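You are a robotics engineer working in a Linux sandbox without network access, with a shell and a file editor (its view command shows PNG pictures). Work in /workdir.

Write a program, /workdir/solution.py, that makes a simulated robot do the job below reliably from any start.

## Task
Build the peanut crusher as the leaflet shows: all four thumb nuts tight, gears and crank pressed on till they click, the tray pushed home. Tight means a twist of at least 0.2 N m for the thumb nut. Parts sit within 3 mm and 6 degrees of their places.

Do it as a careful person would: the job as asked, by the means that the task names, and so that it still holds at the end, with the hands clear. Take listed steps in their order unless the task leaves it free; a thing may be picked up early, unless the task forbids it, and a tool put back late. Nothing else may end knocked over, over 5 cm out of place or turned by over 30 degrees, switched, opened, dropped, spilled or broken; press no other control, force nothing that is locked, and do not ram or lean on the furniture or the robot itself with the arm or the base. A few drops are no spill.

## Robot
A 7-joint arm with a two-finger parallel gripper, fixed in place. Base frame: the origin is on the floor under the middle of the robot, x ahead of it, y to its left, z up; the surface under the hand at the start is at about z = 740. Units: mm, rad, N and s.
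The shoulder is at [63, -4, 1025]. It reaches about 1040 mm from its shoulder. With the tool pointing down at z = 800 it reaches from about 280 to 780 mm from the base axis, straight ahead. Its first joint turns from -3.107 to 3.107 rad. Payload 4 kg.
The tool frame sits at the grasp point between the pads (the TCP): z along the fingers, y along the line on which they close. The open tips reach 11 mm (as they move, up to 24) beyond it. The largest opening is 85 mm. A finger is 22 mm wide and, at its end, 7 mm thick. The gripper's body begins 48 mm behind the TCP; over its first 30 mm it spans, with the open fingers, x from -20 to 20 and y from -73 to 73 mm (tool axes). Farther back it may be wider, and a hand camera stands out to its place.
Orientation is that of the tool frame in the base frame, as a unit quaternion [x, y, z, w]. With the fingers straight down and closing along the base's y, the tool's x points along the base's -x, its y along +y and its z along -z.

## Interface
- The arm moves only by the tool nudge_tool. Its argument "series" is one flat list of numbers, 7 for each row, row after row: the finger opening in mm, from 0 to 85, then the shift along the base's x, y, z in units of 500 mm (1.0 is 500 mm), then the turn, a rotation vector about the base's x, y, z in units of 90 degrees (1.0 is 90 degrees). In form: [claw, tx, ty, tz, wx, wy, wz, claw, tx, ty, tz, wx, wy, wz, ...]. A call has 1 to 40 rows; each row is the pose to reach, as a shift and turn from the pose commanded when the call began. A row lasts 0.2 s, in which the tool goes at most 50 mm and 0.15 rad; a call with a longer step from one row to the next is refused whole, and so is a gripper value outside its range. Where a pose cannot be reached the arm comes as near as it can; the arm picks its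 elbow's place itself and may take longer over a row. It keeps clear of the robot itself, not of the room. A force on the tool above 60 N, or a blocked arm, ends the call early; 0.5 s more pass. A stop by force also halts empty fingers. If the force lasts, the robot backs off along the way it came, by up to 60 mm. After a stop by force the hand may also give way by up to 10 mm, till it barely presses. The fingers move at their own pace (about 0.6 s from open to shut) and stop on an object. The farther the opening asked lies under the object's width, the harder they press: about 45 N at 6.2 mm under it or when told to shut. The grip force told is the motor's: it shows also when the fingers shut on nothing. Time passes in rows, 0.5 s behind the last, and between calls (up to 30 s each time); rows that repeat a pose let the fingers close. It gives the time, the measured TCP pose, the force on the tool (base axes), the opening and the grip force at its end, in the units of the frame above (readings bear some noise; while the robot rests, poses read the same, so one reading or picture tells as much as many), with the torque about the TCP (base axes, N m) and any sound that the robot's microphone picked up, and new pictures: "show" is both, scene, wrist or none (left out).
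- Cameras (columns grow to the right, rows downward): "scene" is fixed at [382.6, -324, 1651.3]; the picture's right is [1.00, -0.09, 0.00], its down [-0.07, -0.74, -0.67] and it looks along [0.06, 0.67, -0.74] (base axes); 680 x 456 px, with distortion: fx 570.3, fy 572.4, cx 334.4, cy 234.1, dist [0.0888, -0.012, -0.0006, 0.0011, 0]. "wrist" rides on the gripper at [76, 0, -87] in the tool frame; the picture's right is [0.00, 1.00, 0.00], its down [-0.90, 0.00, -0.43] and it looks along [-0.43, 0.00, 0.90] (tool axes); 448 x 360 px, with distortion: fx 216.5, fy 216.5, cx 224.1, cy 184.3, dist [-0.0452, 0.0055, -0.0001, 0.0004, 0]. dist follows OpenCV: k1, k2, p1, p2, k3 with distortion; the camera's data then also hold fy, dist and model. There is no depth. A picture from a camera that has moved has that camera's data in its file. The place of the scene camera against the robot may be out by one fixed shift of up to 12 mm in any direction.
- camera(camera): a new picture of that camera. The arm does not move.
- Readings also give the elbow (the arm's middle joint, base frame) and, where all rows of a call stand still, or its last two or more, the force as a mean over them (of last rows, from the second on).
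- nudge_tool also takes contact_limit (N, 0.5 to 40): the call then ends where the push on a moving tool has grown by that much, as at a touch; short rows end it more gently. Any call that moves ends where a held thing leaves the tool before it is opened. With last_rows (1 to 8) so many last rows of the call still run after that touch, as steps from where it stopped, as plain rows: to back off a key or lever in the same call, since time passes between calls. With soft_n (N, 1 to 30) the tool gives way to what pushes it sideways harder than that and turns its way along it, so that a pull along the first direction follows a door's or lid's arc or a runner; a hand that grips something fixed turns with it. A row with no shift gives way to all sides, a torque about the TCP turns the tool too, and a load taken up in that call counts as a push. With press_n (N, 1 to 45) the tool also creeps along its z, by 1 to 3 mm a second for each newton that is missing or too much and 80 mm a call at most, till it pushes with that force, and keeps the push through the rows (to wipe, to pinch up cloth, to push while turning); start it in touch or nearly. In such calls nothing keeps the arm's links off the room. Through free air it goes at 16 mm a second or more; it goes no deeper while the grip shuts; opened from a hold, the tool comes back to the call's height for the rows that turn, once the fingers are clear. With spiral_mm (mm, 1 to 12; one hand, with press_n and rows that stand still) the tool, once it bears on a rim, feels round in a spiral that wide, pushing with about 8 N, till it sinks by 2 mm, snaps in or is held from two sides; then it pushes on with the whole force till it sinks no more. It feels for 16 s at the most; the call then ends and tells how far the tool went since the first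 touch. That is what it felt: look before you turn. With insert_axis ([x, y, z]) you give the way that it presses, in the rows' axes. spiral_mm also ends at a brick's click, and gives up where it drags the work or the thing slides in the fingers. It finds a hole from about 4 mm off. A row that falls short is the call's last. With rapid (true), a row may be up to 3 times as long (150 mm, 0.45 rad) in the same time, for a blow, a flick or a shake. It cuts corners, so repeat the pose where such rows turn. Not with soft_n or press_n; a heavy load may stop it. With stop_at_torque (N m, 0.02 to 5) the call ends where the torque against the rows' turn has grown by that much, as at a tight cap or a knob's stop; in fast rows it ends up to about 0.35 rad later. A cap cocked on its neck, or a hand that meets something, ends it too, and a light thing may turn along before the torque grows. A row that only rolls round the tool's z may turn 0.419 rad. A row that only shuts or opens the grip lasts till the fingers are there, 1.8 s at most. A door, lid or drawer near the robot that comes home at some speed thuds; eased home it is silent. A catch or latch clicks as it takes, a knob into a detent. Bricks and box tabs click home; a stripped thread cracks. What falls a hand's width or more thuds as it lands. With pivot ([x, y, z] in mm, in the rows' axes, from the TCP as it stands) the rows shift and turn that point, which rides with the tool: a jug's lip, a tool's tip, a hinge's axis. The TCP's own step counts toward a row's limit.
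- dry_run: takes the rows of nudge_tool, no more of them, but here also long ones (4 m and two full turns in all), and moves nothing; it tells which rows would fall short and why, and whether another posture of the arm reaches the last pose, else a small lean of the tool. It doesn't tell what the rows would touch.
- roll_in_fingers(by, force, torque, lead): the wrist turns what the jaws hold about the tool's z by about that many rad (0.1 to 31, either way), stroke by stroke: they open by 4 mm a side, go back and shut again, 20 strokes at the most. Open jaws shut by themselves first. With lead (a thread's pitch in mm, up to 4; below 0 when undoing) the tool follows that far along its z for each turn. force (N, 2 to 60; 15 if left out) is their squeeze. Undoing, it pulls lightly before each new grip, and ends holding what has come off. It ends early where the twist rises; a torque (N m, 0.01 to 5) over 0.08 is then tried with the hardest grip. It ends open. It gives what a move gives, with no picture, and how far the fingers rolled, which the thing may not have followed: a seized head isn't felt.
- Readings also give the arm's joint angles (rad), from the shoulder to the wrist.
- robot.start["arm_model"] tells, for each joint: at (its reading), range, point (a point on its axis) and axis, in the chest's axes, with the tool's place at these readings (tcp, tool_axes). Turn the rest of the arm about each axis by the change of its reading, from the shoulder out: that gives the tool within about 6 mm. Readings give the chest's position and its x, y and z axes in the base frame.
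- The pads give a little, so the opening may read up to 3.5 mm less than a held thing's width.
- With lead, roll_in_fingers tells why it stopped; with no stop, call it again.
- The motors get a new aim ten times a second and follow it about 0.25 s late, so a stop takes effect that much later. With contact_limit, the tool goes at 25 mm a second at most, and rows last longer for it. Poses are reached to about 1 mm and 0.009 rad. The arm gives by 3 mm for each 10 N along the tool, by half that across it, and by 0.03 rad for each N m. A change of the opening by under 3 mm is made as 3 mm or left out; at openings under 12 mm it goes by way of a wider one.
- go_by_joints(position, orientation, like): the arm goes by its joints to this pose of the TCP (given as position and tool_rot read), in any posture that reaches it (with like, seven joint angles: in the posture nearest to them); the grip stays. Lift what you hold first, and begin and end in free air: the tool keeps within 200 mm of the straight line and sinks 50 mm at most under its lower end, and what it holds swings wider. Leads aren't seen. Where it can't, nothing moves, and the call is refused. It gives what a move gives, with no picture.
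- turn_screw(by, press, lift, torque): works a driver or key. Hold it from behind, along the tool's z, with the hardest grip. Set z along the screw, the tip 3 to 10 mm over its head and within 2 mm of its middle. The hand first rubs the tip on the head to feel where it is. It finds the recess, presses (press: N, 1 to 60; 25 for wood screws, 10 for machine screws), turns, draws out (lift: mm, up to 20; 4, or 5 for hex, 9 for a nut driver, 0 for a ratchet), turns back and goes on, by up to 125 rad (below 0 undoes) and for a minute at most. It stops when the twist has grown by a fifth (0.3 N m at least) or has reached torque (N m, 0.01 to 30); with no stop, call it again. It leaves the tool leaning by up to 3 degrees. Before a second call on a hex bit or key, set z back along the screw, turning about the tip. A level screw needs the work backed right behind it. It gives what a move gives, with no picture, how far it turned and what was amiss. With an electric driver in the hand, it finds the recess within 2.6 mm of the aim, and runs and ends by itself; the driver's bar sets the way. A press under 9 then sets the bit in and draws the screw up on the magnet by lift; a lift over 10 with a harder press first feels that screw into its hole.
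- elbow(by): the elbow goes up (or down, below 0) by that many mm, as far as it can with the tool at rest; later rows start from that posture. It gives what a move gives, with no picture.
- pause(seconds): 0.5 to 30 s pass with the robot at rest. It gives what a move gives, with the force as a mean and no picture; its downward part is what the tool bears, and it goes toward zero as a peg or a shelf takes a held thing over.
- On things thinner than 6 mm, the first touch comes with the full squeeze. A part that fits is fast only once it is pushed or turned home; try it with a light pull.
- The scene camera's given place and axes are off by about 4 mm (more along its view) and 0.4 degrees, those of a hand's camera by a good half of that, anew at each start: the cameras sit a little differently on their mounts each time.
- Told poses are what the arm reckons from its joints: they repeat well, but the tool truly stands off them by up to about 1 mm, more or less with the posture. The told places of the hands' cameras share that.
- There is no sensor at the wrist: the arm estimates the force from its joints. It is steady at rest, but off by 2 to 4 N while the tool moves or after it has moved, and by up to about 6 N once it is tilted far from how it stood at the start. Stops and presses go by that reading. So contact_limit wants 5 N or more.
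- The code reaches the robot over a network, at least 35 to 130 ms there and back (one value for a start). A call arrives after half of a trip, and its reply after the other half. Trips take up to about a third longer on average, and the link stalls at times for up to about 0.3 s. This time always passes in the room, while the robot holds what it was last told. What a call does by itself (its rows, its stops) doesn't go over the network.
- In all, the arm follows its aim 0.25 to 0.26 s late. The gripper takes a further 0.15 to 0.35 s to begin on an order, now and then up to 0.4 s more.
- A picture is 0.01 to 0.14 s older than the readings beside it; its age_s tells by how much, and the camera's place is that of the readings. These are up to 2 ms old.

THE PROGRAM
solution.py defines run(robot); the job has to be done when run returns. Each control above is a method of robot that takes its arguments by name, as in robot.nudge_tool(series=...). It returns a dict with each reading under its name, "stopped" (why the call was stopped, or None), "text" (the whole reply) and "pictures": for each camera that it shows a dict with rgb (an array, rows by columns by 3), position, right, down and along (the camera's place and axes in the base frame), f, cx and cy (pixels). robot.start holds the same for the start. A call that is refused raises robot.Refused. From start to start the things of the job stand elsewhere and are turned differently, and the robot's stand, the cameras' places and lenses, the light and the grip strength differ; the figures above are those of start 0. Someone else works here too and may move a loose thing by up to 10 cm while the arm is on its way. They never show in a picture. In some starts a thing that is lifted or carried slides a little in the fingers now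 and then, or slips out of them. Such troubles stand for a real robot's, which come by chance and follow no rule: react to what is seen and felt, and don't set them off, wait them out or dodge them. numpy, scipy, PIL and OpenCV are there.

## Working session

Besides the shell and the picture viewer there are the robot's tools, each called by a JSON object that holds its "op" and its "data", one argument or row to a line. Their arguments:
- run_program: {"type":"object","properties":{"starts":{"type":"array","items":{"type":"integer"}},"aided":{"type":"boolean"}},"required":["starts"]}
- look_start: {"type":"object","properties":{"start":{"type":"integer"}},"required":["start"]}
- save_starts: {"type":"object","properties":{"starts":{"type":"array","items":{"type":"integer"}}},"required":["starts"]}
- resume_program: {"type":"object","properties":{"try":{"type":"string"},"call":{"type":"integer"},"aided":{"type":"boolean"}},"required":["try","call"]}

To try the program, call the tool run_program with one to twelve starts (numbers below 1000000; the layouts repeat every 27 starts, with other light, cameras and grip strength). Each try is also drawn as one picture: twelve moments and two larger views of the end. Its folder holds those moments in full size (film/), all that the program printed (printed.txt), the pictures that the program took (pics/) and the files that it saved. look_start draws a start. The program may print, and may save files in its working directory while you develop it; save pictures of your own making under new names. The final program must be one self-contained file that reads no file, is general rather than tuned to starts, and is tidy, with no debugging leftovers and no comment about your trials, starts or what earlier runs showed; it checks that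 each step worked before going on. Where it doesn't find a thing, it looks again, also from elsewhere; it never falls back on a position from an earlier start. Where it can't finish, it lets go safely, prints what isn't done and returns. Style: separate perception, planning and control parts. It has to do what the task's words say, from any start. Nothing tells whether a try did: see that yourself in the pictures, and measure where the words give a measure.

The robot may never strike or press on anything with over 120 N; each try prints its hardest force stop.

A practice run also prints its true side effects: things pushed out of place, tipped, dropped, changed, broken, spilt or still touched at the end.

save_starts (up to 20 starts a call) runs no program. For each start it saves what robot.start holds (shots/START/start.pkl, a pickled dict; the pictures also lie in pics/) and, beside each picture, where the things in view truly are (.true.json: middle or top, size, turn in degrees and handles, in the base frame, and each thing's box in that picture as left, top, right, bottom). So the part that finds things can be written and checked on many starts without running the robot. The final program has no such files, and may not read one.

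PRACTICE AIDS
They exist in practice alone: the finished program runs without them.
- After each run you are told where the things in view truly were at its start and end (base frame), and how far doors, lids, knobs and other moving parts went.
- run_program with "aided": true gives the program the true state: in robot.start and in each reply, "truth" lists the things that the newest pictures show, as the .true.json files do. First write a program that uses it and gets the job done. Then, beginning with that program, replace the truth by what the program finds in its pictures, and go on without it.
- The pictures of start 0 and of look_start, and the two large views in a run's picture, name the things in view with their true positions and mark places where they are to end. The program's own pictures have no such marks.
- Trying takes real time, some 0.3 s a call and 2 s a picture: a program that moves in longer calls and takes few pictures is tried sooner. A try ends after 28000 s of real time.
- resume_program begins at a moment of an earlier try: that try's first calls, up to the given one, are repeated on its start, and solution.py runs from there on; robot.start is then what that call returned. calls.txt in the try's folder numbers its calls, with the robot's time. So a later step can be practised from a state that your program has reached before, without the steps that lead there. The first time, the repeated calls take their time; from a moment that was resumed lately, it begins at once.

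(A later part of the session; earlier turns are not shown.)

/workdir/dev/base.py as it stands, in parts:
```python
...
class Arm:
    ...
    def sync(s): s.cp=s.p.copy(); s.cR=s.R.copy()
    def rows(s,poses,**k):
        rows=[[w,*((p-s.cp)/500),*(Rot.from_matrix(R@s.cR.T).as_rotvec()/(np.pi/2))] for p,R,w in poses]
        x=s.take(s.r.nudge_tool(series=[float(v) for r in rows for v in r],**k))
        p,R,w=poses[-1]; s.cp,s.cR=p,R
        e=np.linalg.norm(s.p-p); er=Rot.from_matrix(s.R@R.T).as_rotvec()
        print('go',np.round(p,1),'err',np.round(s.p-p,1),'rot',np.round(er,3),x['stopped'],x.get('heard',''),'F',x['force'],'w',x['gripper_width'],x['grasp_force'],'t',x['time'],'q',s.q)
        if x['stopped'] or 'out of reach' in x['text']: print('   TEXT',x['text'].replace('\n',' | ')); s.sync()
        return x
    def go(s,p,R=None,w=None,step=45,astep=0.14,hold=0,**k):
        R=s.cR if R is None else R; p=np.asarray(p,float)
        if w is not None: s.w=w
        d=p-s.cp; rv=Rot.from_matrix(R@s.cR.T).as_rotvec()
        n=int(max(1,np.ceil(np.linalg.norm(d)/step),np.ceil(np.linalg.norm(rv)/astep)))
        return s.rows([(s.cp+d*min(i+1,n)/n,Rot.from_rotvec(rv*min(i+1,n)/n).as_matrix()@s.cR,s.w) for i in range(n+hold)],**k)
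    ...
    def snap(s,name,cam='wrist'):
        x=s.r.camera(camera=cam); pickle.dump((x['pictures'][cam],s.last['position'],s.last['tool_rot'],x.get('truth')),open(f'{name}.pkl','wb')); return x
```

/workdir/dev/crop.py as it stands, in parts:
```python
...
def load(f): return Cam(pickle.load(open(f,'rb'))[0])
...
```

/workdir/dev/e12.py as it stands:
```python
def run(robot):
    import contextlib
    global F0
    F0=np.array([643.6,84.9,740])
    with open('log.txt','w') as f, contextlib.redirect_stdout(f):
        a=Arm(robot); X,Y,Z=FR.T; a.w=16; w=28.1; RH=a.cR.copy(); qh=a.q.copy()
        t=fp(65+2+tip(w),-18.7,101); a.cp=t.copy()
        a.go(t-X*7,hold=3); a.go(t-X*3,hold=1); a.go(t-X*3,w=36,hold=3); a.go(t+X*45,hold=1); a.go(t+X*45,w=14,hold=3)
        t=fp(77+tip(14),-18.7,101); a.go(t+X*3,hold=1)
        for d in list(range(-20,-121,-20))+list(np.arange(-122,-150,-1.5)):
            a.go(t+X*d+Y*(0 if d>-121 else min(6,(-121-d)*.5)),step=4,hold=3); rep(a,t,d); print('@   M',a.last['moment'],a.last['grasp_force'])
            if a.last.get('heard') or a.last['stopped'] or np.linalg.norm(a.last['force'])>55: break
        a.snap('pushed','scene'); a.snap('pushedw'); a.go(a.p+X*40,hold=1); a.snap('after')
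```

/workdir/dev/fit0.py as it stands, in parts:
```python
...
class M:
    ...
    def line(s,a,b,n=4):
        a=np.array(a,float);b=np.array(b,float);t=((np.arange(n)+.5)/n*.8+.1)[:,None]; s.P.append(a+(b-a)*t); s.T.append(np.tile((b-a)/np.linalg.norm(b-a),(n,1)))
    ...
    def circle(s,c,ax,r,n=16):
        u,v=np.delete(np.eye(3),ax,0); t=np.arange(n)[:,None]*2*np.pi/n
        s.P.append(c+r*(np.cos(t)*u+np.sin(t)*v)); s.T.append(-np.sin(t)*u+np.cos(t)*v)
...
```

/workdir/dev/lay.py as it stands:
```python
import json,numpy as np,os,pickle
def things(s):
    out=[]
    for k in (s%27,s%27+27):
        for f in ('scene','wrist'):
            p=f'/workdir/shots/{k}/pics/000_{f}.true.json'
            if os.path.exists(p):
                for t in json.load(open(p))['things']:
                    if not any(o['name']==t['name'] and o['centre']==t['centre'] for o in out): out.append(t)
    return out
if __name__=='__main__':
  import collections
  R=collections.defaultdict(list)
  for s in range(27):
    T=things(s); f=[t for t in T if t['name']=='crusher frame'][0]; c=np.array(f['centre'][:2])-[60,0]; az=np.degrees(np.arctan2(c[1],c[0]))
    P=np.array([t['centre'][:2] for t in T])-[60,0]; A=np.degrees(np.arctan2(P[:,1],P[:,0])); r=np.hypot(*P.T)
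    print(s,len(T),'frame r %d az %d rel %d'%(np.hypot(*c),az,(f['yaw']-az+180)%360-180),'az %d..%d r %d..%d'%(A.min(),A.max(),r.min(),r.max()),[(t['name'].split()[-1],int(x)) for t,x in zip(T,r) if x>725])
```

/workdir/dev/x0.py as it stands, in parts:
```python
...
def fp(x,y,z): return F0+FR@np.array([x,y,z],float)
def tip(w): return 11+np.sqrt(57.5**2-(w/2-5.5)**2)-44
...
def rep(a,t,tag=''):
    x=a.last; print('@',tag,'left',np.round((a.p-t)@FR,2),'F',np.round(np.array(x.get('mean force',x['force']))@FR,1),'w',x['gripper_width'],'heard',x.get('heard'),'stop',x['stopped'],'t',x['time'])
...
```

```bash
cd /workdir; ls runs/020_start114/pics; cd dev; python3 - <<'EOF'
import pickle,cv2,numpy as np
ims=[]
for n in ('pre','sq','after'):
    d=pickle.load(open(f'../runs/020_start114/{n}.pkl','rb')); im=d[0]['rgb']; ims.append(cv2.resize(im[100:330,110:340],None,fx=2.2,fy=2.2,interpolation=cv2.INTER_CUBIC))
cv2.imwrite('/tmp/v.png',np.hstack(ims)[...,::-1])
EOF
```

```text
278_wrist.json
278_wrist.png
286_wrist.json
286_wrist.png
294_wrist.json
294_wrist.png
295_scene.json
295_scene.png
298_wrist.json
298_wrist.png
```

View /tmp/v.png

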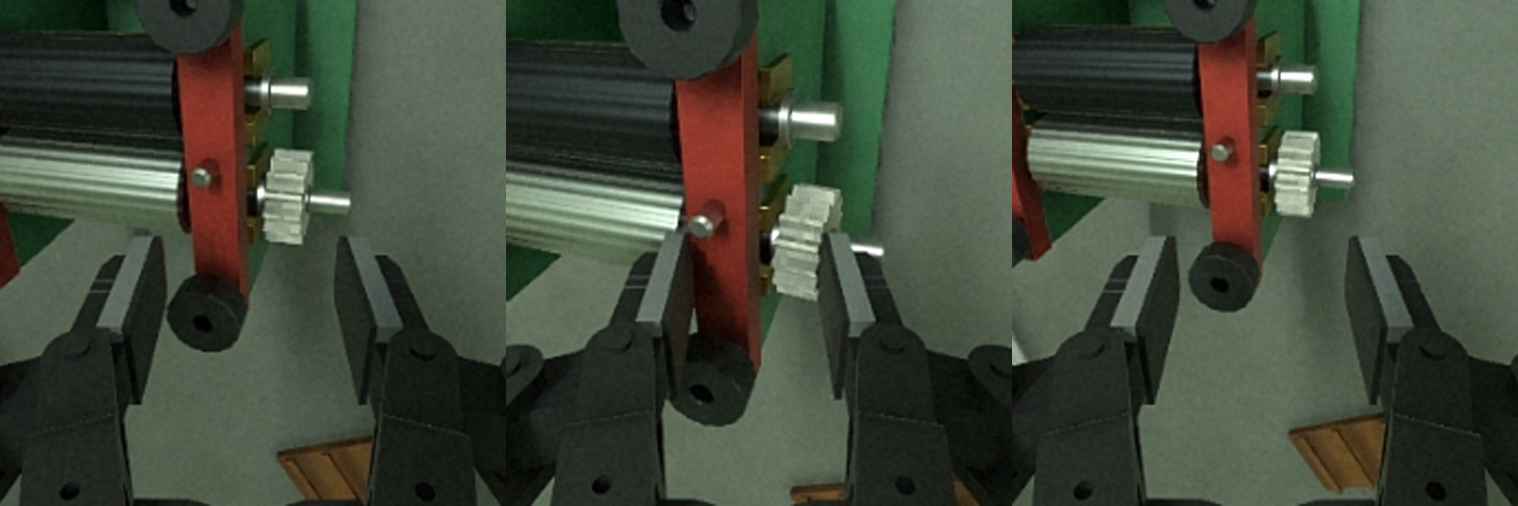

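```bash
cd /workdir/dev; sed -i 's/for d in list(range(-20,-121,-20))+list(np.arange(-122,-150,-1.5)):/for d in list(range(-20,-101,-20))+list(np.arange(-101.5,-150,-1.5)):/; s/Y\*(0 if d>-121 else min(6,(-121-d)\*.5))/Y*0/' e12.py; cat base.py x0.py e12.py > ../solution.py
```

```text
(no output)
```

{"op": "resume_program", "data": {
  "try": "014_start114",
  "call": 231,
  "aided": true
}}

```text
start 114: the program ran to its end; ended at 1063 s after 33 calls; force stops 0; side effects: none; picture: runs/021_start114/film.png
truly, at the start (base frame, mm): crusher frame middle [643.0, 85.0, 805.0], turned -143.0 degrees; bearing block middle [306.0, 148.0, 752.0], turned 97.0 degrees; bearing block middle [387.0, 401.0, 752.0], turned 0.0 degrees; bearing block middle [442.0, 118.0, 752.0], turned -80.0 degrees; bearing block middle [209.0, 310.0, 752.0], turned -105.0 degrees; long silver roller middle [364.0, 207.0, 765.0], turned -113.0 degrees; short black roller middle [384.0, 276.0, 765.0], turned -113.0 degrees; clamp bar middle [512.0, 291.0, 751.0], turned -140.0 degrees; clamp bar middle [409.0, 554.0, 751.0], turned -112.0 degrees; hopper middle [900.0, 81.0, 780.0], turned -127.0 degrees; catch tray middle [773.0, 186.0, 760.0], turned -129.0 degrees; thumb nut middle [476.0, 411.0, 747.0], turned -62.0 degrees; thumb nut middle [294.0, 443.0, 747.0], turned -123.0 degrees; thumb nut middle [306.0, 387.0, 747.0], turned -63.0 degrees; thumb nut middle [330.0, 477.0, 747.0], turned 1.0 degrees; small white gear middle [506.0, 189.0, 746.0], turned -166.0 degrees
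truly, at the end (base frame, mm): crusher frame middle [737.0, 140.0, 805.0], turned -152.0 degrees; bearing block middle [789.0, 147.0, 840.0], turned -152.0 degrees; bearing block middle [684.0, 132.0, 840.0], turned -152.0 degrees; bearing block middle [701.0, 100.0, 840.0], turned -152.0 degrees; long silver roller middle [715.0, 149.0, 841.0], turned 119.0 degrees; short black roller middle [737.0, 120.0, 841.0], turned -62.0 degrees; clamp bar middle [781.0, 164.0, 863.0], turned -152.0 degrees; clamp bar middle [693.0, 116.0, 863.0], turned -151.0 degrees; hopper middle [900.0, 81.0, 780.0], turned -127.0 degrees; catch tray middle [840.0, 213.0, 760.0], turned -152.0 degrees; thumb nut middle [715.0, 74.0, 871.0], turned 165.0 degrees; thumb nut middle [758.0, 206.0, 871.0], turned 158.0 degrees; thumb nut middle [670.0, 159.0, 871.0], turned -138.0 degrees; thumb nut middle [803.0, 121.0, 871.0], turned -83.0 degrees; small white gear middle [667.0, 122.0, 841.0], turned 119.0 degrees; large blue gear middle [609.0, -79.0, 746.0], turned 12.0 degrees
```

```bash
cd /workdir; grep -E '^@|jgo|TEXT' runs/021*/log.txt | paste - - | cut -c1-170
```

```text
@ -20 left [-13.07   0.76   0.  ] F [16.4 -3.2 -0.1] w 14.4 heard None stop None t 1028.9	@   M [0.04, 0.03, -0.12] 2.0
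@ -40 left [-33.44   0.43  -0.5 ] F [16.1 -3.7  2.8] w 14.4 heard None stop None t 1031.0	@   M [-0.34, 0.5, -0.17] 2.7
@ -60 left [-52.7    0.39  -0.5 ] F [15.5 -2.4 -0.3] w 14.4 heard None stop None t 1033.2	@   M [-0.26, 0.08, -0.12] 1.3
@ -80 left [-71.64   0.62  -0.6 ] F [19.1 -4.3  0.6] w 14.4 heard None stop None t 1035.3	@   M [-0.29, 0.01, -0.27] 2.0
@ -100 left [-93.12   0.14  -0.7 ] F [15.1 -3.9 -0.3] w 14.4 heard None stop None t 1037.5	@   M [-0.17, 0.08, -0.26] 1.6
@ -101.5 left [-93.22   0.34  -0.8 ] F [19.5 -5.1  0.1] w 14.8 heard None stop None t 1038.8	@   M [-0.15, 0.05, -0.25] 3.0
@ -103.0 left [-93.28   0.26  -0.8 ] F [22.2 -4.9  0.5] w 14.8 heard None stop None t 1040.2	@   M [-0.14, 0.03, -0.27] 3.3
@ -104.5 left [-94.86  -0.17   0.  ] F [22.5 -5.5  2.4] w 12.1 heard None stop None t 1041.5	@   M [-0.19, 0.2, -0.27] 5.1
@ -106.0 left [-98.38   0.5   -0.1 ] F [20.2 -5.2  3.6] w 12.1 heard None stop None t 1042.9	@   M [-0.21, 0.17, -0.34] 4.8
@ -107.5 left [-98.38   0.5   -0.1 ] F [21.2 -5.3  3.7] w 12.1 heard None stop None t 1044.2	@   M [-0.21, 0.16, -0.33] 5.2
@ -109.0 left [-98.52   0.48  -0.1 ] F [26.1 -5.9  4.4] w 12.1 heard None stop None t 1045.6	@   M [-0.19, 0.14, -0.34] 4.5
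@ -110.5 left [-103.29    0.97    0.  ] F [17.7 -3.3  3.5] w 12.1 heard None stop None t 1046.9	@   M [-0.31, 0.26, -0.2] 4.9
@ -112.0 left [-1.0337e+02  1.0300e+00 -1.0000e-01] F [22.  -4.6  4.2] w 12.1 heard None stop None t 1048.2	@   M [-0.31, 0.24, -0.17] 5.4
@ -113.5 left [-1.0343e+02  9.5000e-01 -1.0000e-01] F [24.6 -4.3  4.6] w 12.1 heard None stop None t 1049.6	@   M [-0.3, 0.24, -0.17] 5.1
@ -115.0 left [-106.11    1.23   -0.2 ] F [21.2 -2.9  4.9] w 12.1 heard None stop None t 1050.9	@   M [-0.34, 0.3, -0.1] 4.9
@ -116.5 left [-106.11    1.23   -0.3 ] F [24.3 -3.5  5.4] w 12.1 heard None stop None t 1052.3	@   M [-0.34, 0.27, -0.07] 4.9
@ -118.0 left [-1.0897e+02  1.2800e+00 -1.0000e-01] F [20.9 -1.8  2.5] w 12.1 heard None stop None t 1053.6	@   M [-0.09, -0.02, 0.0] 5.0
@ -119.5 left [-1.0897e+02  1.2800e+00 -1.0000e-01] F [23.9 -2.6  2.8] w 12.1 heard None stop None t 1055.0	@   M [-0.1, -0.02, 0.02] 5.2
@ -121.0 left [-1.1191e+02  1.8800e+00 -1.0000e-01] F [21.7 -0.3  5.1] w 12.1 heard None stop None t 1056.3	@   M [-0.35, 0.35, 0.09] 5.1
@ -122.5 left [-1.1195e+02  1.6600e+00 -1.0000e-01] F [24.  -0.6  5.4] w 12.1 heard None stop None t 1057.7	@   M [-0.35, 0.33, 0.08] 5.0
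@ -124.0 left [-112.01    1.58   -0.2 ] F [28.6 -2.1  6.3] w 12.1 heard None stop None t 1059.0	@   M [-0.34, 0.31, 0.1] 5.4
@ -125.5 left [-112.09    1.64   -0.2 ] F [30.9 -2.8  6.7] w 12.1 heard None stop None t 1060.4	@   M [-0.32, 0.28, 0.09] 4.8
@ -127.0 left [-112.55    1.86   -0.4 ] F [34.  -2.9  7.1] w 12.5 heard snap stop None t 1061.7	@   M [-0.3, 0.26, 0.07] 6.2
   TEXT time: 1062.7 | position: [611.1, 81.0, 840.8] | tool_rot: [0.694, -0.14, 0.466, -0.531] | force: [-0.3, 0.8, -1.5] | moment: [-0.06, 0.02, -0.06] | gripper_width:
```

```bash
cd /workdir/dev; cat > e14.py <<'EOF'
def run(robot):
    import contextlib
    global F0
    F0=np.array([643.6,84.9,740])
    with open('log.txt','w') as f, contextlib.redirect_stdout(f):
        a=Arm(robot); X,Y,Z=FR.T; a.w=16; w=28.1; RH=a.cR.copy(); qh=a.q.copy()
        t=fp(65+2+tip(w),-18.7,101); a.cp=t.copy()
        a.go(t-X*7,hold=3); a.go(t-X*3,hold=1); a.go(t-X*3,w=36,hold=3); a.go(t+X*45,hold=1); a.go(t+X*45,w=15,hold=3)
        t=fp(77+tip(15),-18.7,101); t0=t.copy()
        for off,D in ((14,14),(14,22),(14,32),(14,45)):
            a.go(t+X*off,hold=2)
            x=a.rows([(t-X*D,RH,15),(t+X*off,RH,15),(t+X*off,RH,15)],**({'rapid':True} if off+D>49 else {})); rep(a,t,('jab',D))
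            h=x.get('heard')
            a.go(t-X*60,step=4,contact_limit=6); a.sync(); rep(a,t0,'touch'); t=t+X*((a.p-t)@X)
            if h: break
        a.go(a.p+X*40,hold=1); a.snap('after')
EOF
cat base.py x0.py e14.py > ../solution.py
```

```text
(no output)
```

{"op": "resume_program", "data": {
  "try": "014_start114",
  "call": 231,
  "aided": true
}}

```text
start 114: the program ran to its end; ended at 1031 s after 10 calls; force stops 0; side effects: none; picture: runs/022_start114/film.png
truly, at the start (base frame, mm): crusher frame middle [643.0, 85.0, 805.0], turned -143.0 degrees; bearing block middle [306.0, 148.0, 752.0], turned 97.0 degrees; bearing block middle [387.0, 401.0, 752.0], turned 0.0 degrees; bearing block middle [442.0, 118.0, 752.0], turned -80.0 degrees; bearing block middle [209.0, 310.0, 752.0], turned -105.0 degrees; long silver roller middle [364.0, 207.0, 765.0], turned -113.0 degrees; short black roller middle [384.0, 276.0, 765.0], turned -113.0 degrees; clamp bar middle [512.0, 291.0, 751.0], turned -140.0 degrees; clamp bar middle [409.0, 554.0, 751.0], turned -112.0 degrees; hopper middle [900.0, 81.0, 780.0], turned -127.0 degrees; catch tray middle [773.0, 186.0, 760.0], turned -129.0 degrees; thumb nut middle [476.0, 411.0, 747.0], turned -62.0 degrees; thumb nut middle [294.0, 443.0, 747.0], turned -123.0 degrees; thumb nut middle [306.0, 387.0, 747.0], turned -63.0 degrees; thumb nut middle [330.0, 477.0, 747.0], turned 1.0 degrees; small white gear middle [506.0, 189.0, 746.0], turned -166.0 degrees
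truly, at the end (base frame, mm): crusher frame middle [645.0, 85.0, 805.0], turned -143.0 degrees; bearing block middle [695.0, 100.0, 840.0], turned -143.0 degrees; bearing block middle [593.0, 70.0, 840.0], turned -143.0 degrees; bearing block middle [615.0, 41.0, 840.0], turned -143.0 degrees; long silver roller middle [622.0, 91.0, 841.0], turned 127.0 degrees; short black roller middle [649.0, 66.0, 841.0], turned -53.0 degrees; clamp bar middle [684.0, 116.0, 863.0], turned -143.0 degrees; clamp bar middle [605.0, 55.0, 863.0], turned -142.0 degrees; hopper middle [900.0, 81.0, 780.0], turned -127.0 degrees; catch tray middle [773.0, 186.0, 760.0], turned -129.0 degrees; thumb nut middle [633.0, 17.0, 871.0], turned 174.0 degrees; thumb nut middle [656.0, 154.0, 871.0], turned 167.0 degrees; thumb nut middle [576.0, 94.0, 871.0], turned -130.0 degrees; thumb nut middle [713.0, 77.0, 871.0], turned -75.0 degrees; small white gear middle [578.0, 58.0, 841.0], turned 127.0 degrees; large blue gear middle [609.0, -79.0, 746.0], turned 12.0 degrees
```

```bash
cd /workdir; grep -E '^@|jgo' runs/022*/log.txt | cut -c1-170
```

```text
@ ('jab', 14) left [13.65 -0.48  0.7 ] F [-1.4  0.1 -2.2] w 14.8 heard snap stop None t 1027.9
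@ touch left [-3.14  0.24  0.7 ] F [ 0.3 -0.2 -1.3] w 14.8 heard None stop stopped in row 6: the force on the tool changed by as much as was asked; the commanded pose now
```

```bash
cd /workdir
cd dev; python3 lay.py; cat > map.py <<'EOF'
import numpy as np,cv2,sys
from lay import things
col={'crusher frame':(0,140,0),'bearing block':(0,170,200),'long silver roller':(160,160,160),'short black roller':(0,0,0),'clamp bar':(0,0,220),'hopper':(90,90,90),'catch tray':(0,120,255),'thumb nut':(0,0,0),'small white gear':(200,200,200),'large blue gear':(255,0,0),'crank':(40,70,130),'leaflet':(200,0,200),'roller rest':(100,150,200)}
def draw(s,S=0.27):
    T=things(s); im=np.full((370,310,3),255,np.uint8)
    f=[t for t in T if t['name']=='crusher frame'][0]; c=np.array(f['centre'][:2])-[60,0]; az=np.arctan2(c[1],c[0])
    def P(p):
        q=np.array(p[:2])-[60,0]; x=q[0]*np.cos(az)+q[1]*np.sin(az); y=-q[0]*np.sin(az)+q[1]*np.cos(az); return (int(190-y*S),int(330-x*S))
    for r in(300,500,720): cv2.circle(im,P([60,0]),int(r*S),(220,220,220))
    for t in T:
        a=np.radians(t['yaw']); u=np.array([np.cos(a),np.sin(a)]); v=np.array([-u[1],u[0]]); c=np.array(t['centre'][:2]); sx,sy=t['size'][:2]
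        if 'roller' in t['name'] and 'rest' not in t['name']: sx,sy=sorted((sx,sy))[::-1] if 0 else (sx,sy)
        pts=np.array([P(c+u*sx/2*i+v*sy/2*j) for i,j in((1,1),(1,-1),(-1,-1),(-1,1))]); cv2.polylines(im,[pts],True,col.get(t['name'],(255,200,0)),1,cv2.LINE_AA)
        if t['name']=='crusher frame': cv2.line(im,P(c),P(c+u*130),(0,140,0),1,cv2.LINE_AA)
    cv2.putText(im,str(s),(5,20),0,.6,(0,0,0)); cv2.circle(im,P([60,0]),4,(0,0,0),-1); return im
if __name__=='__main__':
    L=[int(v) for v in sys.argv[2:]]; ims=[draw(s) for s in L]
    while len(ims)%5: ims.append(ims[0]*0)
    cv2.imwrite(sys.argv[1],np.vstack([np.hstack(ims[i:i+5]) for i in range(0,len(ims),5)]))
EOF
python3 map.py /tmp/m1.png $(seq 0 14); python3 map.py /tmp/m2.png $(seq 15 26); python3 - <<'EOF'
from lay import things
import collections
C=collections.defaultdict(list)
for s in range(27):
    for t in things(s): C[t['name']].append(tuple(t['size']))
for k,v in C.items(): print(k,len(v),collections.Counter(v).most_common(3))
EOF
```

```text
0 16 frame r 578 az 42 rel -77 az 10..86 r 455..855 [('block', 727), ('bar', 728), ('hopper', 725), ('nut', 855), ('nut', 726), ('nut', 747), ('gear', 813)]
1 17 frame r 658 az 33 rel -178 az 0..81 r 399..950 [('hopper', 950), ('nut', 769)]
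2 19 frame r 660 az 14 rel 133 az -11..66 r 377..829 [('hopper', 829), ('tray', 786)]
3 22 frame r 647 az -4 rel -102 az -36..38 r 406..722 []
4 16 frame r 386 az 5 rel 32 az -35..53 r 250..697 []
5 18 frame r 571 az 27 rel 10 az -12..82 r 285..753 [('hopper', 753)]
6 16 frame r 589 az 8 rel -151 az 5..64 r 287..843 [('hopper', 843), ('tray', 736)]
7 16 frame r 633 az 17 rel -66 az -6..66 r 399..841 [('hopper', 841), ('tray', 808)]
8 16 frame r 572 az 25 rel -70 az 4..74 r 338..899 [('hopper', 899)]
9 16 frame r 525 az 27 rel 67 az -16..62 r 358..819 [('bar', 819), ('nut', 799)]
10 16 frame r 549 az 21 rel -55 az 0..69 r 373..792 [('bar', 730), ('hopper', 792)]
11 16 frame r 415 az -13 rel -163 az -41..47 r 310..727 [('block', 727)]
12 16 frame r 576 az 14 rel -56 az -14..64 r 298..747 [('hopper', 747)]
13 16 frame r 462 az 33 rel -79 az 10..82 r 352..777 [('bar', 777), ('nut', 768)]
14 16 frame r 647 az 17 rel 91 az -6..69 r 371..855 [('hopper', 855), ('tray', 760)]
15 16 frame r 479 az -9 rel -80 az -31..42 r 360..711 []
16 16 frame r 455 az 41 rel -95 az 3..90 r 328..757 [('bar', 757)]
17 16 frame r 542 az 18 rel -68 az -8..71 r 331..893 [('bar', 777), ('hopper', 893)]
18 16 frame r 536 az -37 rel -52 az -56..13 r 293..831 [('hopper', 831), ('tray', 740)]
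19 16 frame r 599 az 22 rel -160 az -8..76 r 317..751 [('hopper', 751)]
20 16 frame r 601 az 17 rel -66 az -3..74 r 345..886 [('hopper', 886)]
21 16 frame r 528 az 19 rel -72 az -7..75 r 298..747 [('bar', 740), ('hopper', 747)]
22 16 frame r 659 az 17 rel -98 az -5..64 r 352..955 [('hopper', 955), ('tray', 807), ('nut', 749)]
23 16 frame r 612 az 21 rel -73 az -8..64 r 402..965 [('hopper', 965), ('tray', 744), ('nut', 729)]
24 16 frame r 550 az 5 rel -135 az -10..73 r 294..813 [('bar', 750), ('hopper', 813), ('tray', 770)]
25 16 frame r 530 az -30 rel -145 az -51..25 r 240..852 [('hopper', 852)]
26 16 frame r 436 az -3 rel -88 az -39..54 r 238..679 []
crusher frame 27 [((170.0, 150.0, 131.0), 27)]
bearing block 111 [((21.0, 30.0, 24.0), 111)]
long silver roller 27 [((35.0, 35.0, 155.0), 27)]
short black roller 28 [((35.0, 35.0, 138.0), 28)]
clamp bar 54 [((16.0, 124.0, 22.0), 54)]
hopper 27 [((124.0, 96.0, 81.0), 27)]
catch tray 27 [((82.0, 142.0, 40.0), 27)]
thumb nut 108 [((25.0, 24.0, 15.0), 108)]
small white gear 28 [((29.0, 29.0, 12.0), 28)]
large blue gear 4 [((43.0, 43.0, 12.0), 4)]
crank 2 [((76.0, 20.0, 52.0), 2)]
roller rest 1 [((72.0, 130.0, 12.0), 1)]
```

View /tmp/m1.png

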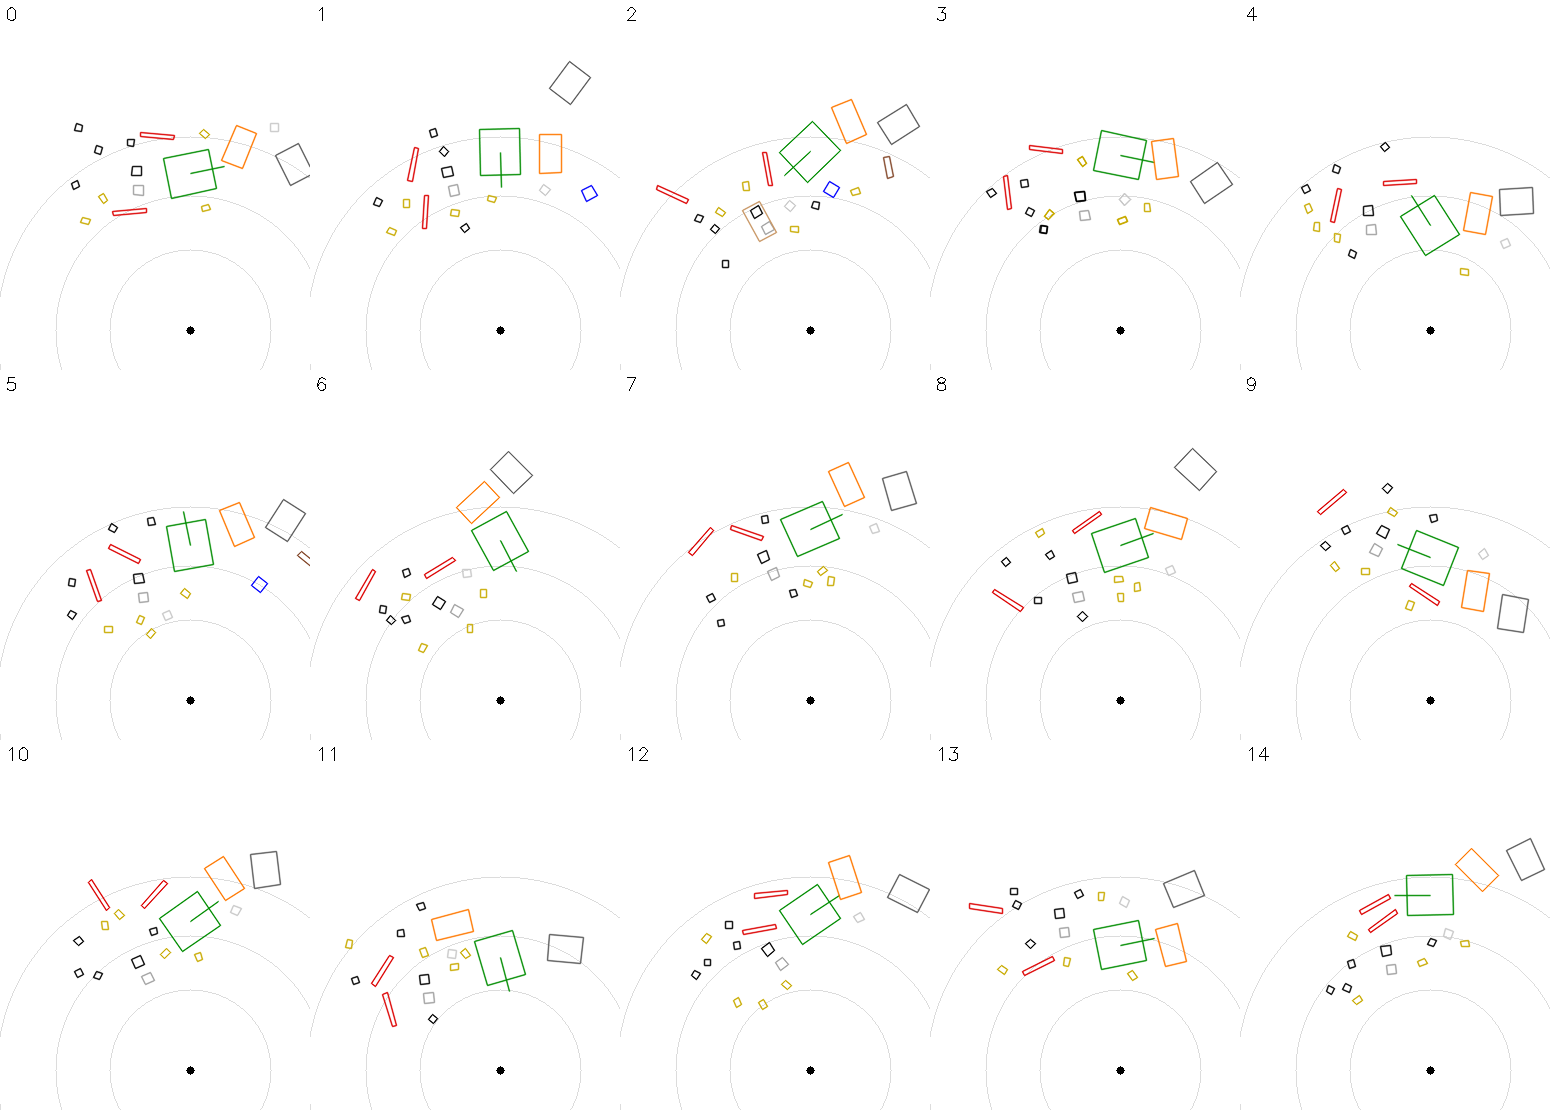

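```bash
cd /workdir/dev; cat geo.py crop.py fit0.py m_frame.py fk.py mont.py | cut -c1-220; ls ../runs/008_start110 ../runs/008_start110/pics | head -60
```

```text
import numpy as np, cv2, pickle, json
from scipy.spatial.transform import Rotation as Rot
class Cam:
    def __init__(s,p):
        s.rgb=p.get('rgb'); s.pos=np.array(p['position'],float)
        R=np.array([p['right'],p['down'],p['along']],float)
        u,_,v=np.linalg.svd(R); s.R=u@v
        s.K=np.array([[p['f'],0,p['cx']],[0,p.get('fy',p['f']),p['cy']],[0,0,1.]])
        s.d=np.array(p.get('dist',[0]*5),float)
    def proj(s,P):
        P=np.asarray(P,float); q=(P.reshape(-1,3)-s.pos)@s.R.T
        uv,_=cv2.projectPoints(q,np.zeros(3),np.zeros(3),s.K,s.d)
        return uv.reshape(P.shape[:-1]+(2,))
    def ray(s,uv):
        uv=np.asarray(uv,float); n=cv2.undistortPoints(uv.reshape(-1,1,2),s.K,s.d).reshape(-1,2)
        r=np.c_[n,np.ones(len(n))]@s.R
        return (r/np.linalg.norm(r,axis=1)[:,None]).reshape(uv.shape[:-1]+(3,))
    def onz(s,uv,z):
        r=s.ray(uv); return s.pos+r*((z-s.pos[2])/r[...,2])[...,None]
def start(s): return pickle.load(open(f'/workdir/shots/{s}/start.pkl','rb'))
def tri(cams,uvs):
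    A=np.zeros((3,3));b=np.zeros(3)
    for c,u in zip(cams,uvs):
        r=c.ray(u);M=np.eye(3)-np.outer(r,r);A+=M;b+=M@c.pos
    return np.linalg.solve(A,b)
import sys,pickle; sys.path.insert(0,'/workdir/dev')
from geo import *
from PIL import Image, ImageDraw
def load(f): return Cam(pickle.load(open(f,'rb'))[0])
def virt(c,P,half,size=400,up=None):
    """virtual pinhole view centred on P, half = half width in mm"""
    P=np.array(P,float); a=P-c.pos; D=np.linalg.norm(a); a/=D
    r=np.cross(c.R[1],a) if up is None else np.cross(-np.array(up,float),a); r/=np.linalg.norm(r); d=np.cross(a,r)
    g=(np.arange(size)-size/2+.5)/size*2*half
    pts=P+g[None,:,None]*r+g[:,None,None]*d
    uv=c.proj(pts).astype(np.float32)
    return cv2.remap(c.rgb,uv[...,0],uv[...,1],cv2.INTER_CUBIC)
def grid(ims,cols,out):
    h,w=ims[0].shape[:2]
    M=np.zeros((h*((len(ims)+cols-1)//cols),w*cols,3),np.uint8)
    for k,i in enumerate(ims): M[h*(k//cols):h*(k//cols)+i.shape[0],w*(k%cols):w*(k%cols)+i.shape[1]]=i
    Image.fromarray(M).save(out)
def Rz(a): return Rot.from_rotvec([0,0,a]).as_matrix()
def ortho(c,O,ex,ey,xr,yr,ppm=5,step=10,gamma=0.75):
    """plane O+x*ex+y*ey, y up"""
    xs=np.arange(xr[0],xr[1],1/ppm)+.5/ppm; ys=np.arange(yr[1],yr[0],-1/ppm)-.5/ppm
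    pts=np.array(O,float)+xs[None,:,None]*np.array(ex)+ys[:,None,None]*np.array(ey)
    uv=c.proj(pts).astype(np.float32)
    im=cv2.remap(c.rgb,uv[...,0],uv[...,1],cv2.INTER_CUBIC)
    im=(255*(im/255.)**gamma).astype(np.uint8); ov=im.copy()
    for x in np.arange(np.ceil(xr[0]/step)*step,xr[1],step):
        u=int((x-xr[0])*ppm); cv2.line(ov,(u,0),(u,len(ys)),(255,0,255),1); cv2.putText(im,'%d'%x,(u+1,10),0,.35,(255,255,0))
    for y in np.arange(np.ceil(yr[0]/step)*step,yr[1],step):
        v=int((yr[1]-y)*ppm); cv2.line(ov,(0,v),(len(xs),v),(255,0,255),1); cv2.putText(im,'%d'%y,(1,v-1),0,.35,(255,255,0))
    return cv2.addWeighted(im,.75,ov,.25,0)
"""measuring tool: parametric edge model + hand-eye bundle"""
import numpy as np, cv2, pickle
from scipy.spatial.transform import Rotation as Rot
from PIL import Image
from geo import Cam
import copy
def rv(v): return Rot.from_rotvec(v).as_matrix()
class V(Cam):
    def __init__(s,f):
        d=pickle.load(open(f,'rb')); Cam.__init__(s,d[0]); s.pos0=s.pos.copy(); s.R0=s.R.copy()
        s.tp=np.array(d[1]); s.tR=Rot.from_quat(d[2]).as_matrix(); s.f=s.rgb.astype(np.float32)
    def set(s,he,e=np.zeros(6)):
        s.pos=s.pos0+s.R0.T@he[:3]+e[:3]; s.R=rv(he[3:]/200)@s.R0@rv(e[3:]/200); return s
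    def proj(s,P):
        P=np.asarray(P,float);q=(P-s.pos)@s.R.T; x=q[...,0]/q[...,2];y=q[...,1]/q[...,2];r=x*x+y*y;k=s.d
        g=1+k[0]*r+k[1]*r*r
        return np.stack([s.K[0,0]*(x*g+2*k[2]*x*y+k[3]*(r+2*x*x))+s.K[0,2],s.K[1,1]*(y*g+2*k[3]*x*y+k[2]*(r+2*y*y))+s.K[1,2]],-1)
class M:
    def __init__(s,eye): s.P=[];s.T=[];s.S=[];s.eye=eye
    def line(s,a,b,n=4):
        a=np.array(a,float);b=np.array(b,float);t=((np.arange(n)+.5)/n*.8+.1)[:,None]; s.P.append(a+(b-a)*t); s.T.append(np.tile((b-a)/np.linalg.norm(b-a),(n,1)))
    def loop(s,pts,n=4):
        for i in range(len(pts)): s.line(pts[i],pts[(i+1)%len(pts)],n)
    def solid(s,lo,hi): s.S.append((np.minimum(lo,hi),np.maximum(lo,hi)))
    def prism(s,prof,ax,a,b,n=4,m=4):
        f=lambda p,w: np.insert(np.array(p,float),ax,w)
        s.loop([f(p,a) for p in prof],n); s.loop([f(p,b) for p in prof],n)
        for p in prof: s.line(f(p,a),f(p,b),m)
    def box(s,lo,hi,n=4):
        s.prism([(lo[0],lo[1]),(hi[0],lo[1]),(hi[0],hi[1]),(lo[0],hi[1])],2,lo[2],hi[2],n,2); s.solid(np.array(lo,float),np.array(hi,float))
    def circle(s,c,ax,r,n=16):
        u,v=np.delete(np.eye(3),ax,0); t=np.arange(n)[:,None]*2*np.pi/n
        s.P.append(c+r*(np.cos(t)*u+np.sin(t)*v)); s.T.append(-np.sin(t)*u+np.cos(t)*v)
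    def cyl(s,c,ax,r,a,b,n=4,caps=(1,1),nc=16):
        e=np.eye(3)[ax]; c=np.insert(np.array(c,float),ax,0); d=s.eye-c; d[ax]=0; D=np.linalg.norm(d); d/=D; w=np.cross(e,d)
        k=min(r/D,.99)
        for sg in(1,-1):
            o=c+r*(k*d+sg*np.sqrt(1-k*k)*w); s.line(o+e*a,o+e*b,n)
        for cp,z in zip(caps,(a,b)):
            if cp: s.circle(c+e*z,ax,r,nc)
        for q1,q2 in ((.92,.38),(.38,.92),(.7,.7)):
            h=np.insert(np.array([r*q1,r*q2]),ax,0); s.solid(c-h+e*a,c+h+e*b)
    def done(s): s.P=np.vstack(s.P);s.T=np.vstack(s.T); return s
    def vis(s):
        d=s.eye-s.P; ok=np.ones(len(d),bool); d=np.where(abs(d)<1e-9,1e-9,d)
        for lo,hi in s.S:
            t1=(lo+.15-s.P)/d;t2=(hi-.15-s.P)/d; a=np.minimum(t1,t2).max(1);b=np.maximum(t1,t2).min(1); ok&=~((a<b)&(b>0)&(a<1))
        return ok
def search(v,uv,n,L):
    s=np.arange(-L-1,L+1.01,.25); t=np.stack([-n[:,1],n[:,0]],1); pr=0
    for o in(-1,0,1):
        g=(uv[:,None]+s[None,:,None]*n[:,None]+o*t[:,None]).astype(np.float32)
        pr=pr+cv2.remap(v.f,g[...,0],g[...,1],cv2.INTER_CUBIC)/3
    g=np.linalg.norm(pr[:,4:]-pr[:,:-4],axis=2); s=s[2:-2]
    pk=np.zeros_like(g); pk[:,1:-1]=np.where((g[:,1:-1]>=g[:,:-2])&(g[:,1:-1]>g[:,2:]),g[:,1:-1],0)
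    i=(pk*np.exp(-.5*(s/(L*.6))**2)).argmax(1).clip(1,len(s)-2); r=np.arange(len(i)); a,b,c=g[r,i-1],g[r,i],g[r,i+1]
    return s[i]+.25*np.clip(.5*(a-c)/np.minimum(a-2*b+c,-1e-6),-1,1),pk[r,i]
def fingermask(uv):
    u=abs(uv[:,0]-224);v=uv[:,1]
    return (v>335)|((u>70)&(v>212))|(u>218)|(v<5)
def bundle(jobs,par,fixed=(),he=None,Ls=(5,4,3,2.5,2,2,1.5,1.5),freehe=True,sv=.3,thr=6):
    """jobs: (view, modelfn, posename); par: dict; pose params name_x,_y,_z,_yaw,(_rx,_ry)"""
    he=np.zeros(6) if he is None else he.copy(); names=[k for k in par if k not in fixed]; E=np.zeros((len(jobs),6))
    def ev(j,par,he,e,vis=False):
        v,fn,pn=jobs[j]; v.set(he,e); R=rv([0,0,np.radians(par[pn+'_yaw'])])@rv(np.radians([par.get(pn+'_rx',0),par.get(pn+'_ry',0),0])); O=np.array([par[pn+'_x'],par[pn+'_y'],par[pn+'_z']])
        m=M(R.T@(v.pos-O)); fn(m,par); m.done(); P=m.P@R.T+O; uv=v.proj(P)
        if not vis: return uv
        t=v.proj(P+m.T@R.T*.1)-uv; ln=np.linalg.norm(t,axis=1); t/=ln[:,None]+1e-9
        return uv,np.stack([-t[:,1],t[:,0]],1),m.vis()&~fingermask(uv)&((P-v.pos)@v.R[2]>20)&(ln>.03)
    for L in Ls:
        N=len(names)+6+6*len(jobs); H=np.zeros((N,N)); b=np.zeros(N); out=[]
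        for j,(v,fn,pn) in enumerate(jobs):
            uv,n,ok=ev(j,par,he,E[j],True); d=np.zeros(len(uv));g=d.copy(); d[ok],g[ok]=search(v,uv[ok],n[ok],L)
            w=ok*(g>thr)*np.minimum(g/25,1)/(1+(d/(L*.3))**2)**2/.5**2; J=np.zeros((len(uv),N))
            for i,k in enumerate(names):
                if k.split('_')[0]!=pn and k.split('_')[-1] in('x','y','z','yaw','rx','ry'): continue
                p=dict(par);p[k]+=.01; J[:,i]=((ev(j,p,he,E[j])-uv)*n).sum(1)/.01
            for i in range(6):
                dd=np.eye(6)[i]*.01
                if freehe: J[:,len(names)+i]=((ev(j,par,he+dd,E[j])-uv)*n).sum(1)/.01
                J[:,len(names)+6+6*j+i]=((ev(j,par,he,E[j]+dd)-uv)*n).sum(1)/.01
            J[~ok]=0; H+=J.T@(J*w[:,None]); b+=J.T@(w*d); out.append((uv,n,ok,d,g)); v.set(he,E[j])
        pr=np.r_[np.full(len(names),.3),np.full(6,1/9),np.tile([1/sv**2]*3+[1/(sv*.5)**2]*3,len(jobs))]; x0=np.r_[np.zeros(len(names)),he*freehe,E.ravel()]
        x=np.linalg.solve(H+np.diag(pr),b-pr*x0)
        for i,k in enumerate(names): par[k]+=x[i]
        he+=x[len(names):len(names)+6]; E+=x[len(names)+6:].reshape(-1,6)
    sd=np.sqrt(np.diag(np.linalg.inv(H+np.diag(pr))))
    print(' '.join(f'{k}={par[k]:.2f}({sd[i]:.2f})' for i,k in enumerate(names))); print('he',he.round(2),sd[len(names):len(names)+6].round(2)); print('E rms',E.std(0).round(2),'med |d|',[round(float(np.median(abs(o[3][o
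    return par,he,out
def draw(jobs,out,fn,cols=3,size=600):
    ims=[]
    for (v,_,_),(uv,n,ok,d,g) in zip(jobs,out):
        lo=uv[ok].min(0)-6;hi=uv[ok].max(0)+6;c=(lo+hi)/2;sc=size/max(hi-lo)
        im=cv2.warpAffine(v.rgb,np.array([[sc,0,size/2-sc*c[0]],[0,sc,size/2-sc*c[1]]]),(size,size),flags=cv2.INTER_CUBIC)
        for p in uv[ok]: cv2.circle(im,tuple(((p-c)*sc*16+size*8).astype(int)),20,(255,0,255),-1,cv2.LINE_AA,4)
        ims.append(im)
    from crop import grid; grid(ims,cols,fn)
from fit0 import *
R='../runs/005_start0/'
def frame(m,p):
    m.box([-p['bx'],-p['by'],0],[p['bx'],p['by'],p['bh']],10)
    W,H,F,a,b=p['wy'],p['H'],p['F'],p['s0'],p['s1']
    prof=[(-W,p['bh']),(W,p['bh']),(W,H),(b,H),(b,F),(a,F),(a,H),(-a,H),(-a,F),(-b,F),(-b,H),(-W,H)]
    for s in(1,-1):
        x0,x1=s*p['wi'],s*p['wo']; m.prism(prof,0,x0,x1,5,3)
        m.solid(np.array([x0,-W,0]),np.array([x1,W,F]))
        for y0,y1 in((-W,-b),(-a,a),(b,W)): m.solid(np.array([x0,y0,0]),np.array([x1,y1,H]))
        for t in(1,-1): m.cyl((s*p['sx'],t*p['sy']),2,p['sr'],H,p['sh'],4,(0,1),8)
    m.box([-p['yx'],p['y0'],p['bh']],[p['yx'],p['y1'],p['yh']],6)
def block(m,p):
    a,b,c,d,H=p['kx'],p['ky'],p['kxi'],p['kyi'],p['kH']; u,uc,uz,cz=p['ku'],p['kuc'],p['kuz'],p['kcz']
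    for s in(1,-1):
        m.loop([(-a,s*uc,H),(-a,s*b,H),(-c,s*b,H),(-c,s*d,H),(c,s*d,H),(c,s*b,H),(a,s*b,H),(a,s*uc,H)],4)
        m.line((-a,s*u,cz),(a,s*u,cz));m.line((-a,s*u,uz),(a,s*u,uz)); m.line((-c,s*d,0),(c,s*d,0))
        m.solid(np.array([-a,s*u,0]),np.array([a,s*d,cz]));m.solid(np.array([-a,s*uc,0]),np.array([a,s*d,H]))
        m.line((s*a,-b,0),(s*a,b,0),6);m.line((s*a,-u,uz),(s*a,u,uz))
        for t in(1,-1):
            m.solid(np.array([t*c,s*d-s,0]),np.array([t*a,s*b,H])); m.line((t*a,s*b,0),(t*a,s*b,H),5); m.line((t*c,s*b,0),(t*c,s*b,H),5); m.line((t*a,s*u,uz),(t*a,s*u,cz))
    m.solid(np.array([-a,-d,0]),np.array([a,d,uz]))
if __name__=='__main__':
    par=dict(f_x=484,f_y=393,f_z=740,f_yaw=-34.7,bx=85,by=75,bh=10,wy=63,H=113,F=90,s0=6,s1=30.5,wi=43.5,wo=57.5,sx=50.5,sy=48,sr=3,sh=131,yx=43,y0=63,y1=68,yh=58)
    jobs=[(V(R+f'frame{k}.pkl'),frame,'f') for k in (0,1,2,3,4,5,6,7,'top')]
    par,he,out=bundle(jobs,par,fixed=['f_z'],Ls=(7,6,5,4,3,2.5,2,2,1.5,1.5))
    draw(jobs[:6],out,'/tmp/a.png'); np.save('he0.npy',he)
def bar(m,p):
    m.box([-p['rw'],-p['rl'],0],[p['rw'],p['rl'],p['rh']],8)
    for s in(1,-1): m.circle(np.array([0,s*p['rhy'],p['rh']]),2,p['rhr'],12)
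    m.cyl((0,0),2,p['rpr'],p['rh'],p['rph'],3,(0,1),10)
def nut(m,p):
    m.cyl((0,0),2,p['nr'],0,p['nh'],4,(1,1),32); m.circle(np.array([0,0,p['nh']]),2,p['nhr'],16)
def roller(long):
    def f(m,p):
        b=p['ob']; m.cyl((0,0),0,p['oR'],-b,b,10,(1,1),24)
        m.cyl((0,0),0,p['or'],-p['oe'],-b,5,(1,0),10); m.cyl((0,0),0,p['or'],b,p['oc0'],6,(0,0))
        m.cyl((0,0),0,p['ocr'],p['oc0'],p['oc1'],1,(1,1),14)
        if long: m.cyl((0,0),0,p['ogr'],p['oc1'],p['og'],4,(0,0)); m.cyl((0,0),0,p['okr'],p['og'],p['ok'],4,(0,1),10)
        else: m.cyl((0,0),0,p['ogr2'],p['oc1'],p['og2'],4,(0,1),10)
    return f
def crank(m,p):
    # x along the bore (outward), y from the hub to the handle
    m.cyl((0,0),0,p['hr'],0,p['hl'],4,(1,1),20); m.circle(np.array([p['hl'],0,0]),0,p['hb'],10); m.circle(np.array([0,0,0.]),0,p['hb'],10)
    m.box([p['a0'],p['hr'],-p['aw']],[p['a1'],p['al'],p['aw']],8)
    m.cyl((p['gy'],0),0,p['gr'],p['g0'],p['g1'],8,(0,0)); m.circle(np.array([p['g2'],p['gy'],0]),0,p['gr']-3,10)
def rect(m,a,b,z,n=10): m.loop([(-a,-b,z),(a,-b,z),(a,b,z),(-a,b,z)],n)
def hopper(m,p):
    rect(m,p['pa'],p['pb'],p['pH']); rect(m,p['pai'],p['pbi'],p['pH']); 
    for s in(1,-1):
        m.solid(np.array([s*p['pa'],-p['pb'],p['pk']]),np.array([s*p['pai'],p['pb'],p['pH']])); m.solid(np.array([-p['pa'],s*p['pb'],p['pk']]),np.array([p['pa'],s*p['pbi'],p['pH']]))
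    rect(m,p['pai'],p['pbi'],p['pk']); rect(m,p['ta'],p['tb'],p['tz'],6)
def tray(m,p):
    a,b,H,t=p['ya'],p['yb'],p['yH'],p['yt']; c=6
    for s in(1,-1):
        for o in(0,t):
            m.line((s*(a-o),-b+c,H),(s*(a-o),b-c,H),10); m.line((-a+c,s*(b-o),H),(a-c,s*(b-o),H),8)
        m.line((s*a,-b+c,0),(s*a,b-c,0),6); m.line((-a+c,s*b,0),(a-c,s*b,0),6)
        m.solid(np.array([s*a,-b,0]),np.array([s*(a-t),b,H])); m.solid(np.array([-a,s*b,0]),np.array([a,s*(b-t),H]))
    m.solid(np.array([-a,-b,0]),np.array([a,b,3]))
    m.box([-p['hw'],-p['he'],p['h0']],[p['hw'],-b,p['h1']],5)
def gear(m,p):
    m.circle(np.array([0,0,p['gh']]),2,p['gb'],20)
import numpy as np,pickle,re
from scipy.spatial.transform import Rotation as Rot
def mkfk(m):
    P=np.array(m['point']);A=np.array(m['axis']);A/=np.linalg.norm(A,axis=1)[:,None];at=np.array(m['at'])
    def fk(q):
        R=np.eye(3);t=np.zeros(3);pts=[]
        for p,a,d in zip(P,A,q-at):
            pts.append(R@p+t+[0,0,1024.7]); r=Rot.from_rotvec(a*d).as_matrix(); t=t+R@(p-r@p); R=R@r
        return R@m['tcp']+t+[0,0,1024.7],R@np.array(m['tool_axes']).T,np.array(pts)
    return fk
if __name__=='__main__':
    fk=mkfk(pickle.load(open('../runs/008_start114/start.pkl','rb'))['arm_model'])
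    for l in open('../runs/013_start114/log.txt'):
        if l.startswith('go'):
            v=[np.array(x.replace(',',' ').split(),float) for x in re.findall(r'\[([^\]]*)\]',l)]
            p,R,pts=fk(v[-1]); print(v[0],'told',(v[0]+v[1]).round(1),'fk-told',(p-v[0]-v[1]).round(1),v[-1],'elbow',pts[3].round(0),v[3])
import sys,pickle
from PIL import Image, ImageDraw
def mont(files,out,cols=2,scale=2.0):
    ims=[]
    for f in files:
        im=Image.fromarray(pickle.load(open(f,'rb'))[0]['rgb']) if f.endswith('.pkl') else Image.open(f).convert('RGB')
        im=im.resize((int(im.width*scale),int(im.height*scale)),Image.BICUBIC); ImageDraw.Draw(im).text((3,3),f.split('/')[-1],fill='yellow'); ims.append(im)
    w=max(i.width for i in ims);h=max(i.height for i in ims)
    M=Image.new('RGB',(w*cols,h*((len(ims)+cols-1)//cols)))
    for k,i in enumerate(ims): M.paste(i,(w*(k%cols),h*(k//cols)))
    M.save(out)
if __name__=='__main__': mont(sys.argv[4:],sys.argv[1],int(sys.argv[2]),float(sys.argv[3]))
../runs/008_start110:
c0.pkl
c1.pkl
c2.pkl
c3.pkl
calls.txt
film
film.png
log.txt
pics
printed.txt
s0.pkl
s1.pkl
s2.pkl
s3.pkl
s4.pkl
s5.pkl
sc0.pkl
sc5.pkl
solution.py
start.pkl

../runs/008_start110/pics:
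000_scene.json
000_scene.png
000_wrist.json
000_wrist.png
003_wrist.json
003_wrist.png
004_scene.json
004_scene.png
006_wrist.json
006_wrist.png
008_wrist.json
008_wrist.png
011_wrist.json
011_wrist.png
013_wrist.json
013_wrist.png
015_wrist.json
015_wrist.png
016_scene.json
016_scene.png
021_wrist.json
021_wrist.png
024_wrist.json
024_wrist.png
028_wrist.json
028_wrist.png
032_wrist.json
032_wrist.png
```

```bash
cd /workdir/dev; python3 - <<'EOF'
import pickle,cv2,numpy as np
rows=[]
for s in (109,111,112):
    rows.append(np.hstack([pickle.load(open(f'../runs/008_start{s}/s{k}.pkl','rb'))[0]['rgb'] for k in (1,2,3,4)]))
cv2.imwrite('/tmp/v.png',np.vstack(rows)[...,::-1])
EOF
sed -n '/^def run/,$p' ../runs/008_start110/solution.py
```

```text
def run(robot):
    import io,contextlib
    with open('log.txt','w') as f, contextlib.redirect_stdout(f):
        a=Arm(robot); fr=[t for t in robot.start['truth'] if t['name']=='crusher frame'][0]; c=np.array(fr['centre']); az=np.arctan2(c[1],c[0]-60)
        pickle.dump(robot.start,open('start.pkl','wb'))
        for k,d in enumerate((55,33,11,-11,-33,-55)):
            h=az+np.radians(d); e=np.array([np.cos(h),np.sin(h),0]); t=np.array([-e[1],e[0],0]); al=unit(e*.21-[0,0,1]); dn=-t; C=np.array([np.cross(dn,al),dn,al]); u,_,v=np.linalg.svd(C.T@CAM_R); R=u@v
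            p=np.array([60,0,1150])+e*450-R@CAM_P
            if k==0: a.turn_to(p,h+np.pi/2)
            a.go(p,R,hold=1); a.snap(f's{k}')
            if k in(0,5): a.snap(f'sc{k}','scene')
        for k,(d,w) in enumerate(((2.3,85),(.8,50),(-.8,25),(-2.3,85))):
            p=np.array([c[0],c[1],920.]); 
            if k==0: a.turn_to(p+[0,0,30],az+d)
            a.w=w; a.turn_to(p,az+d); a.go(a.cp,hold=3); a.snap(f'c{k}')
```

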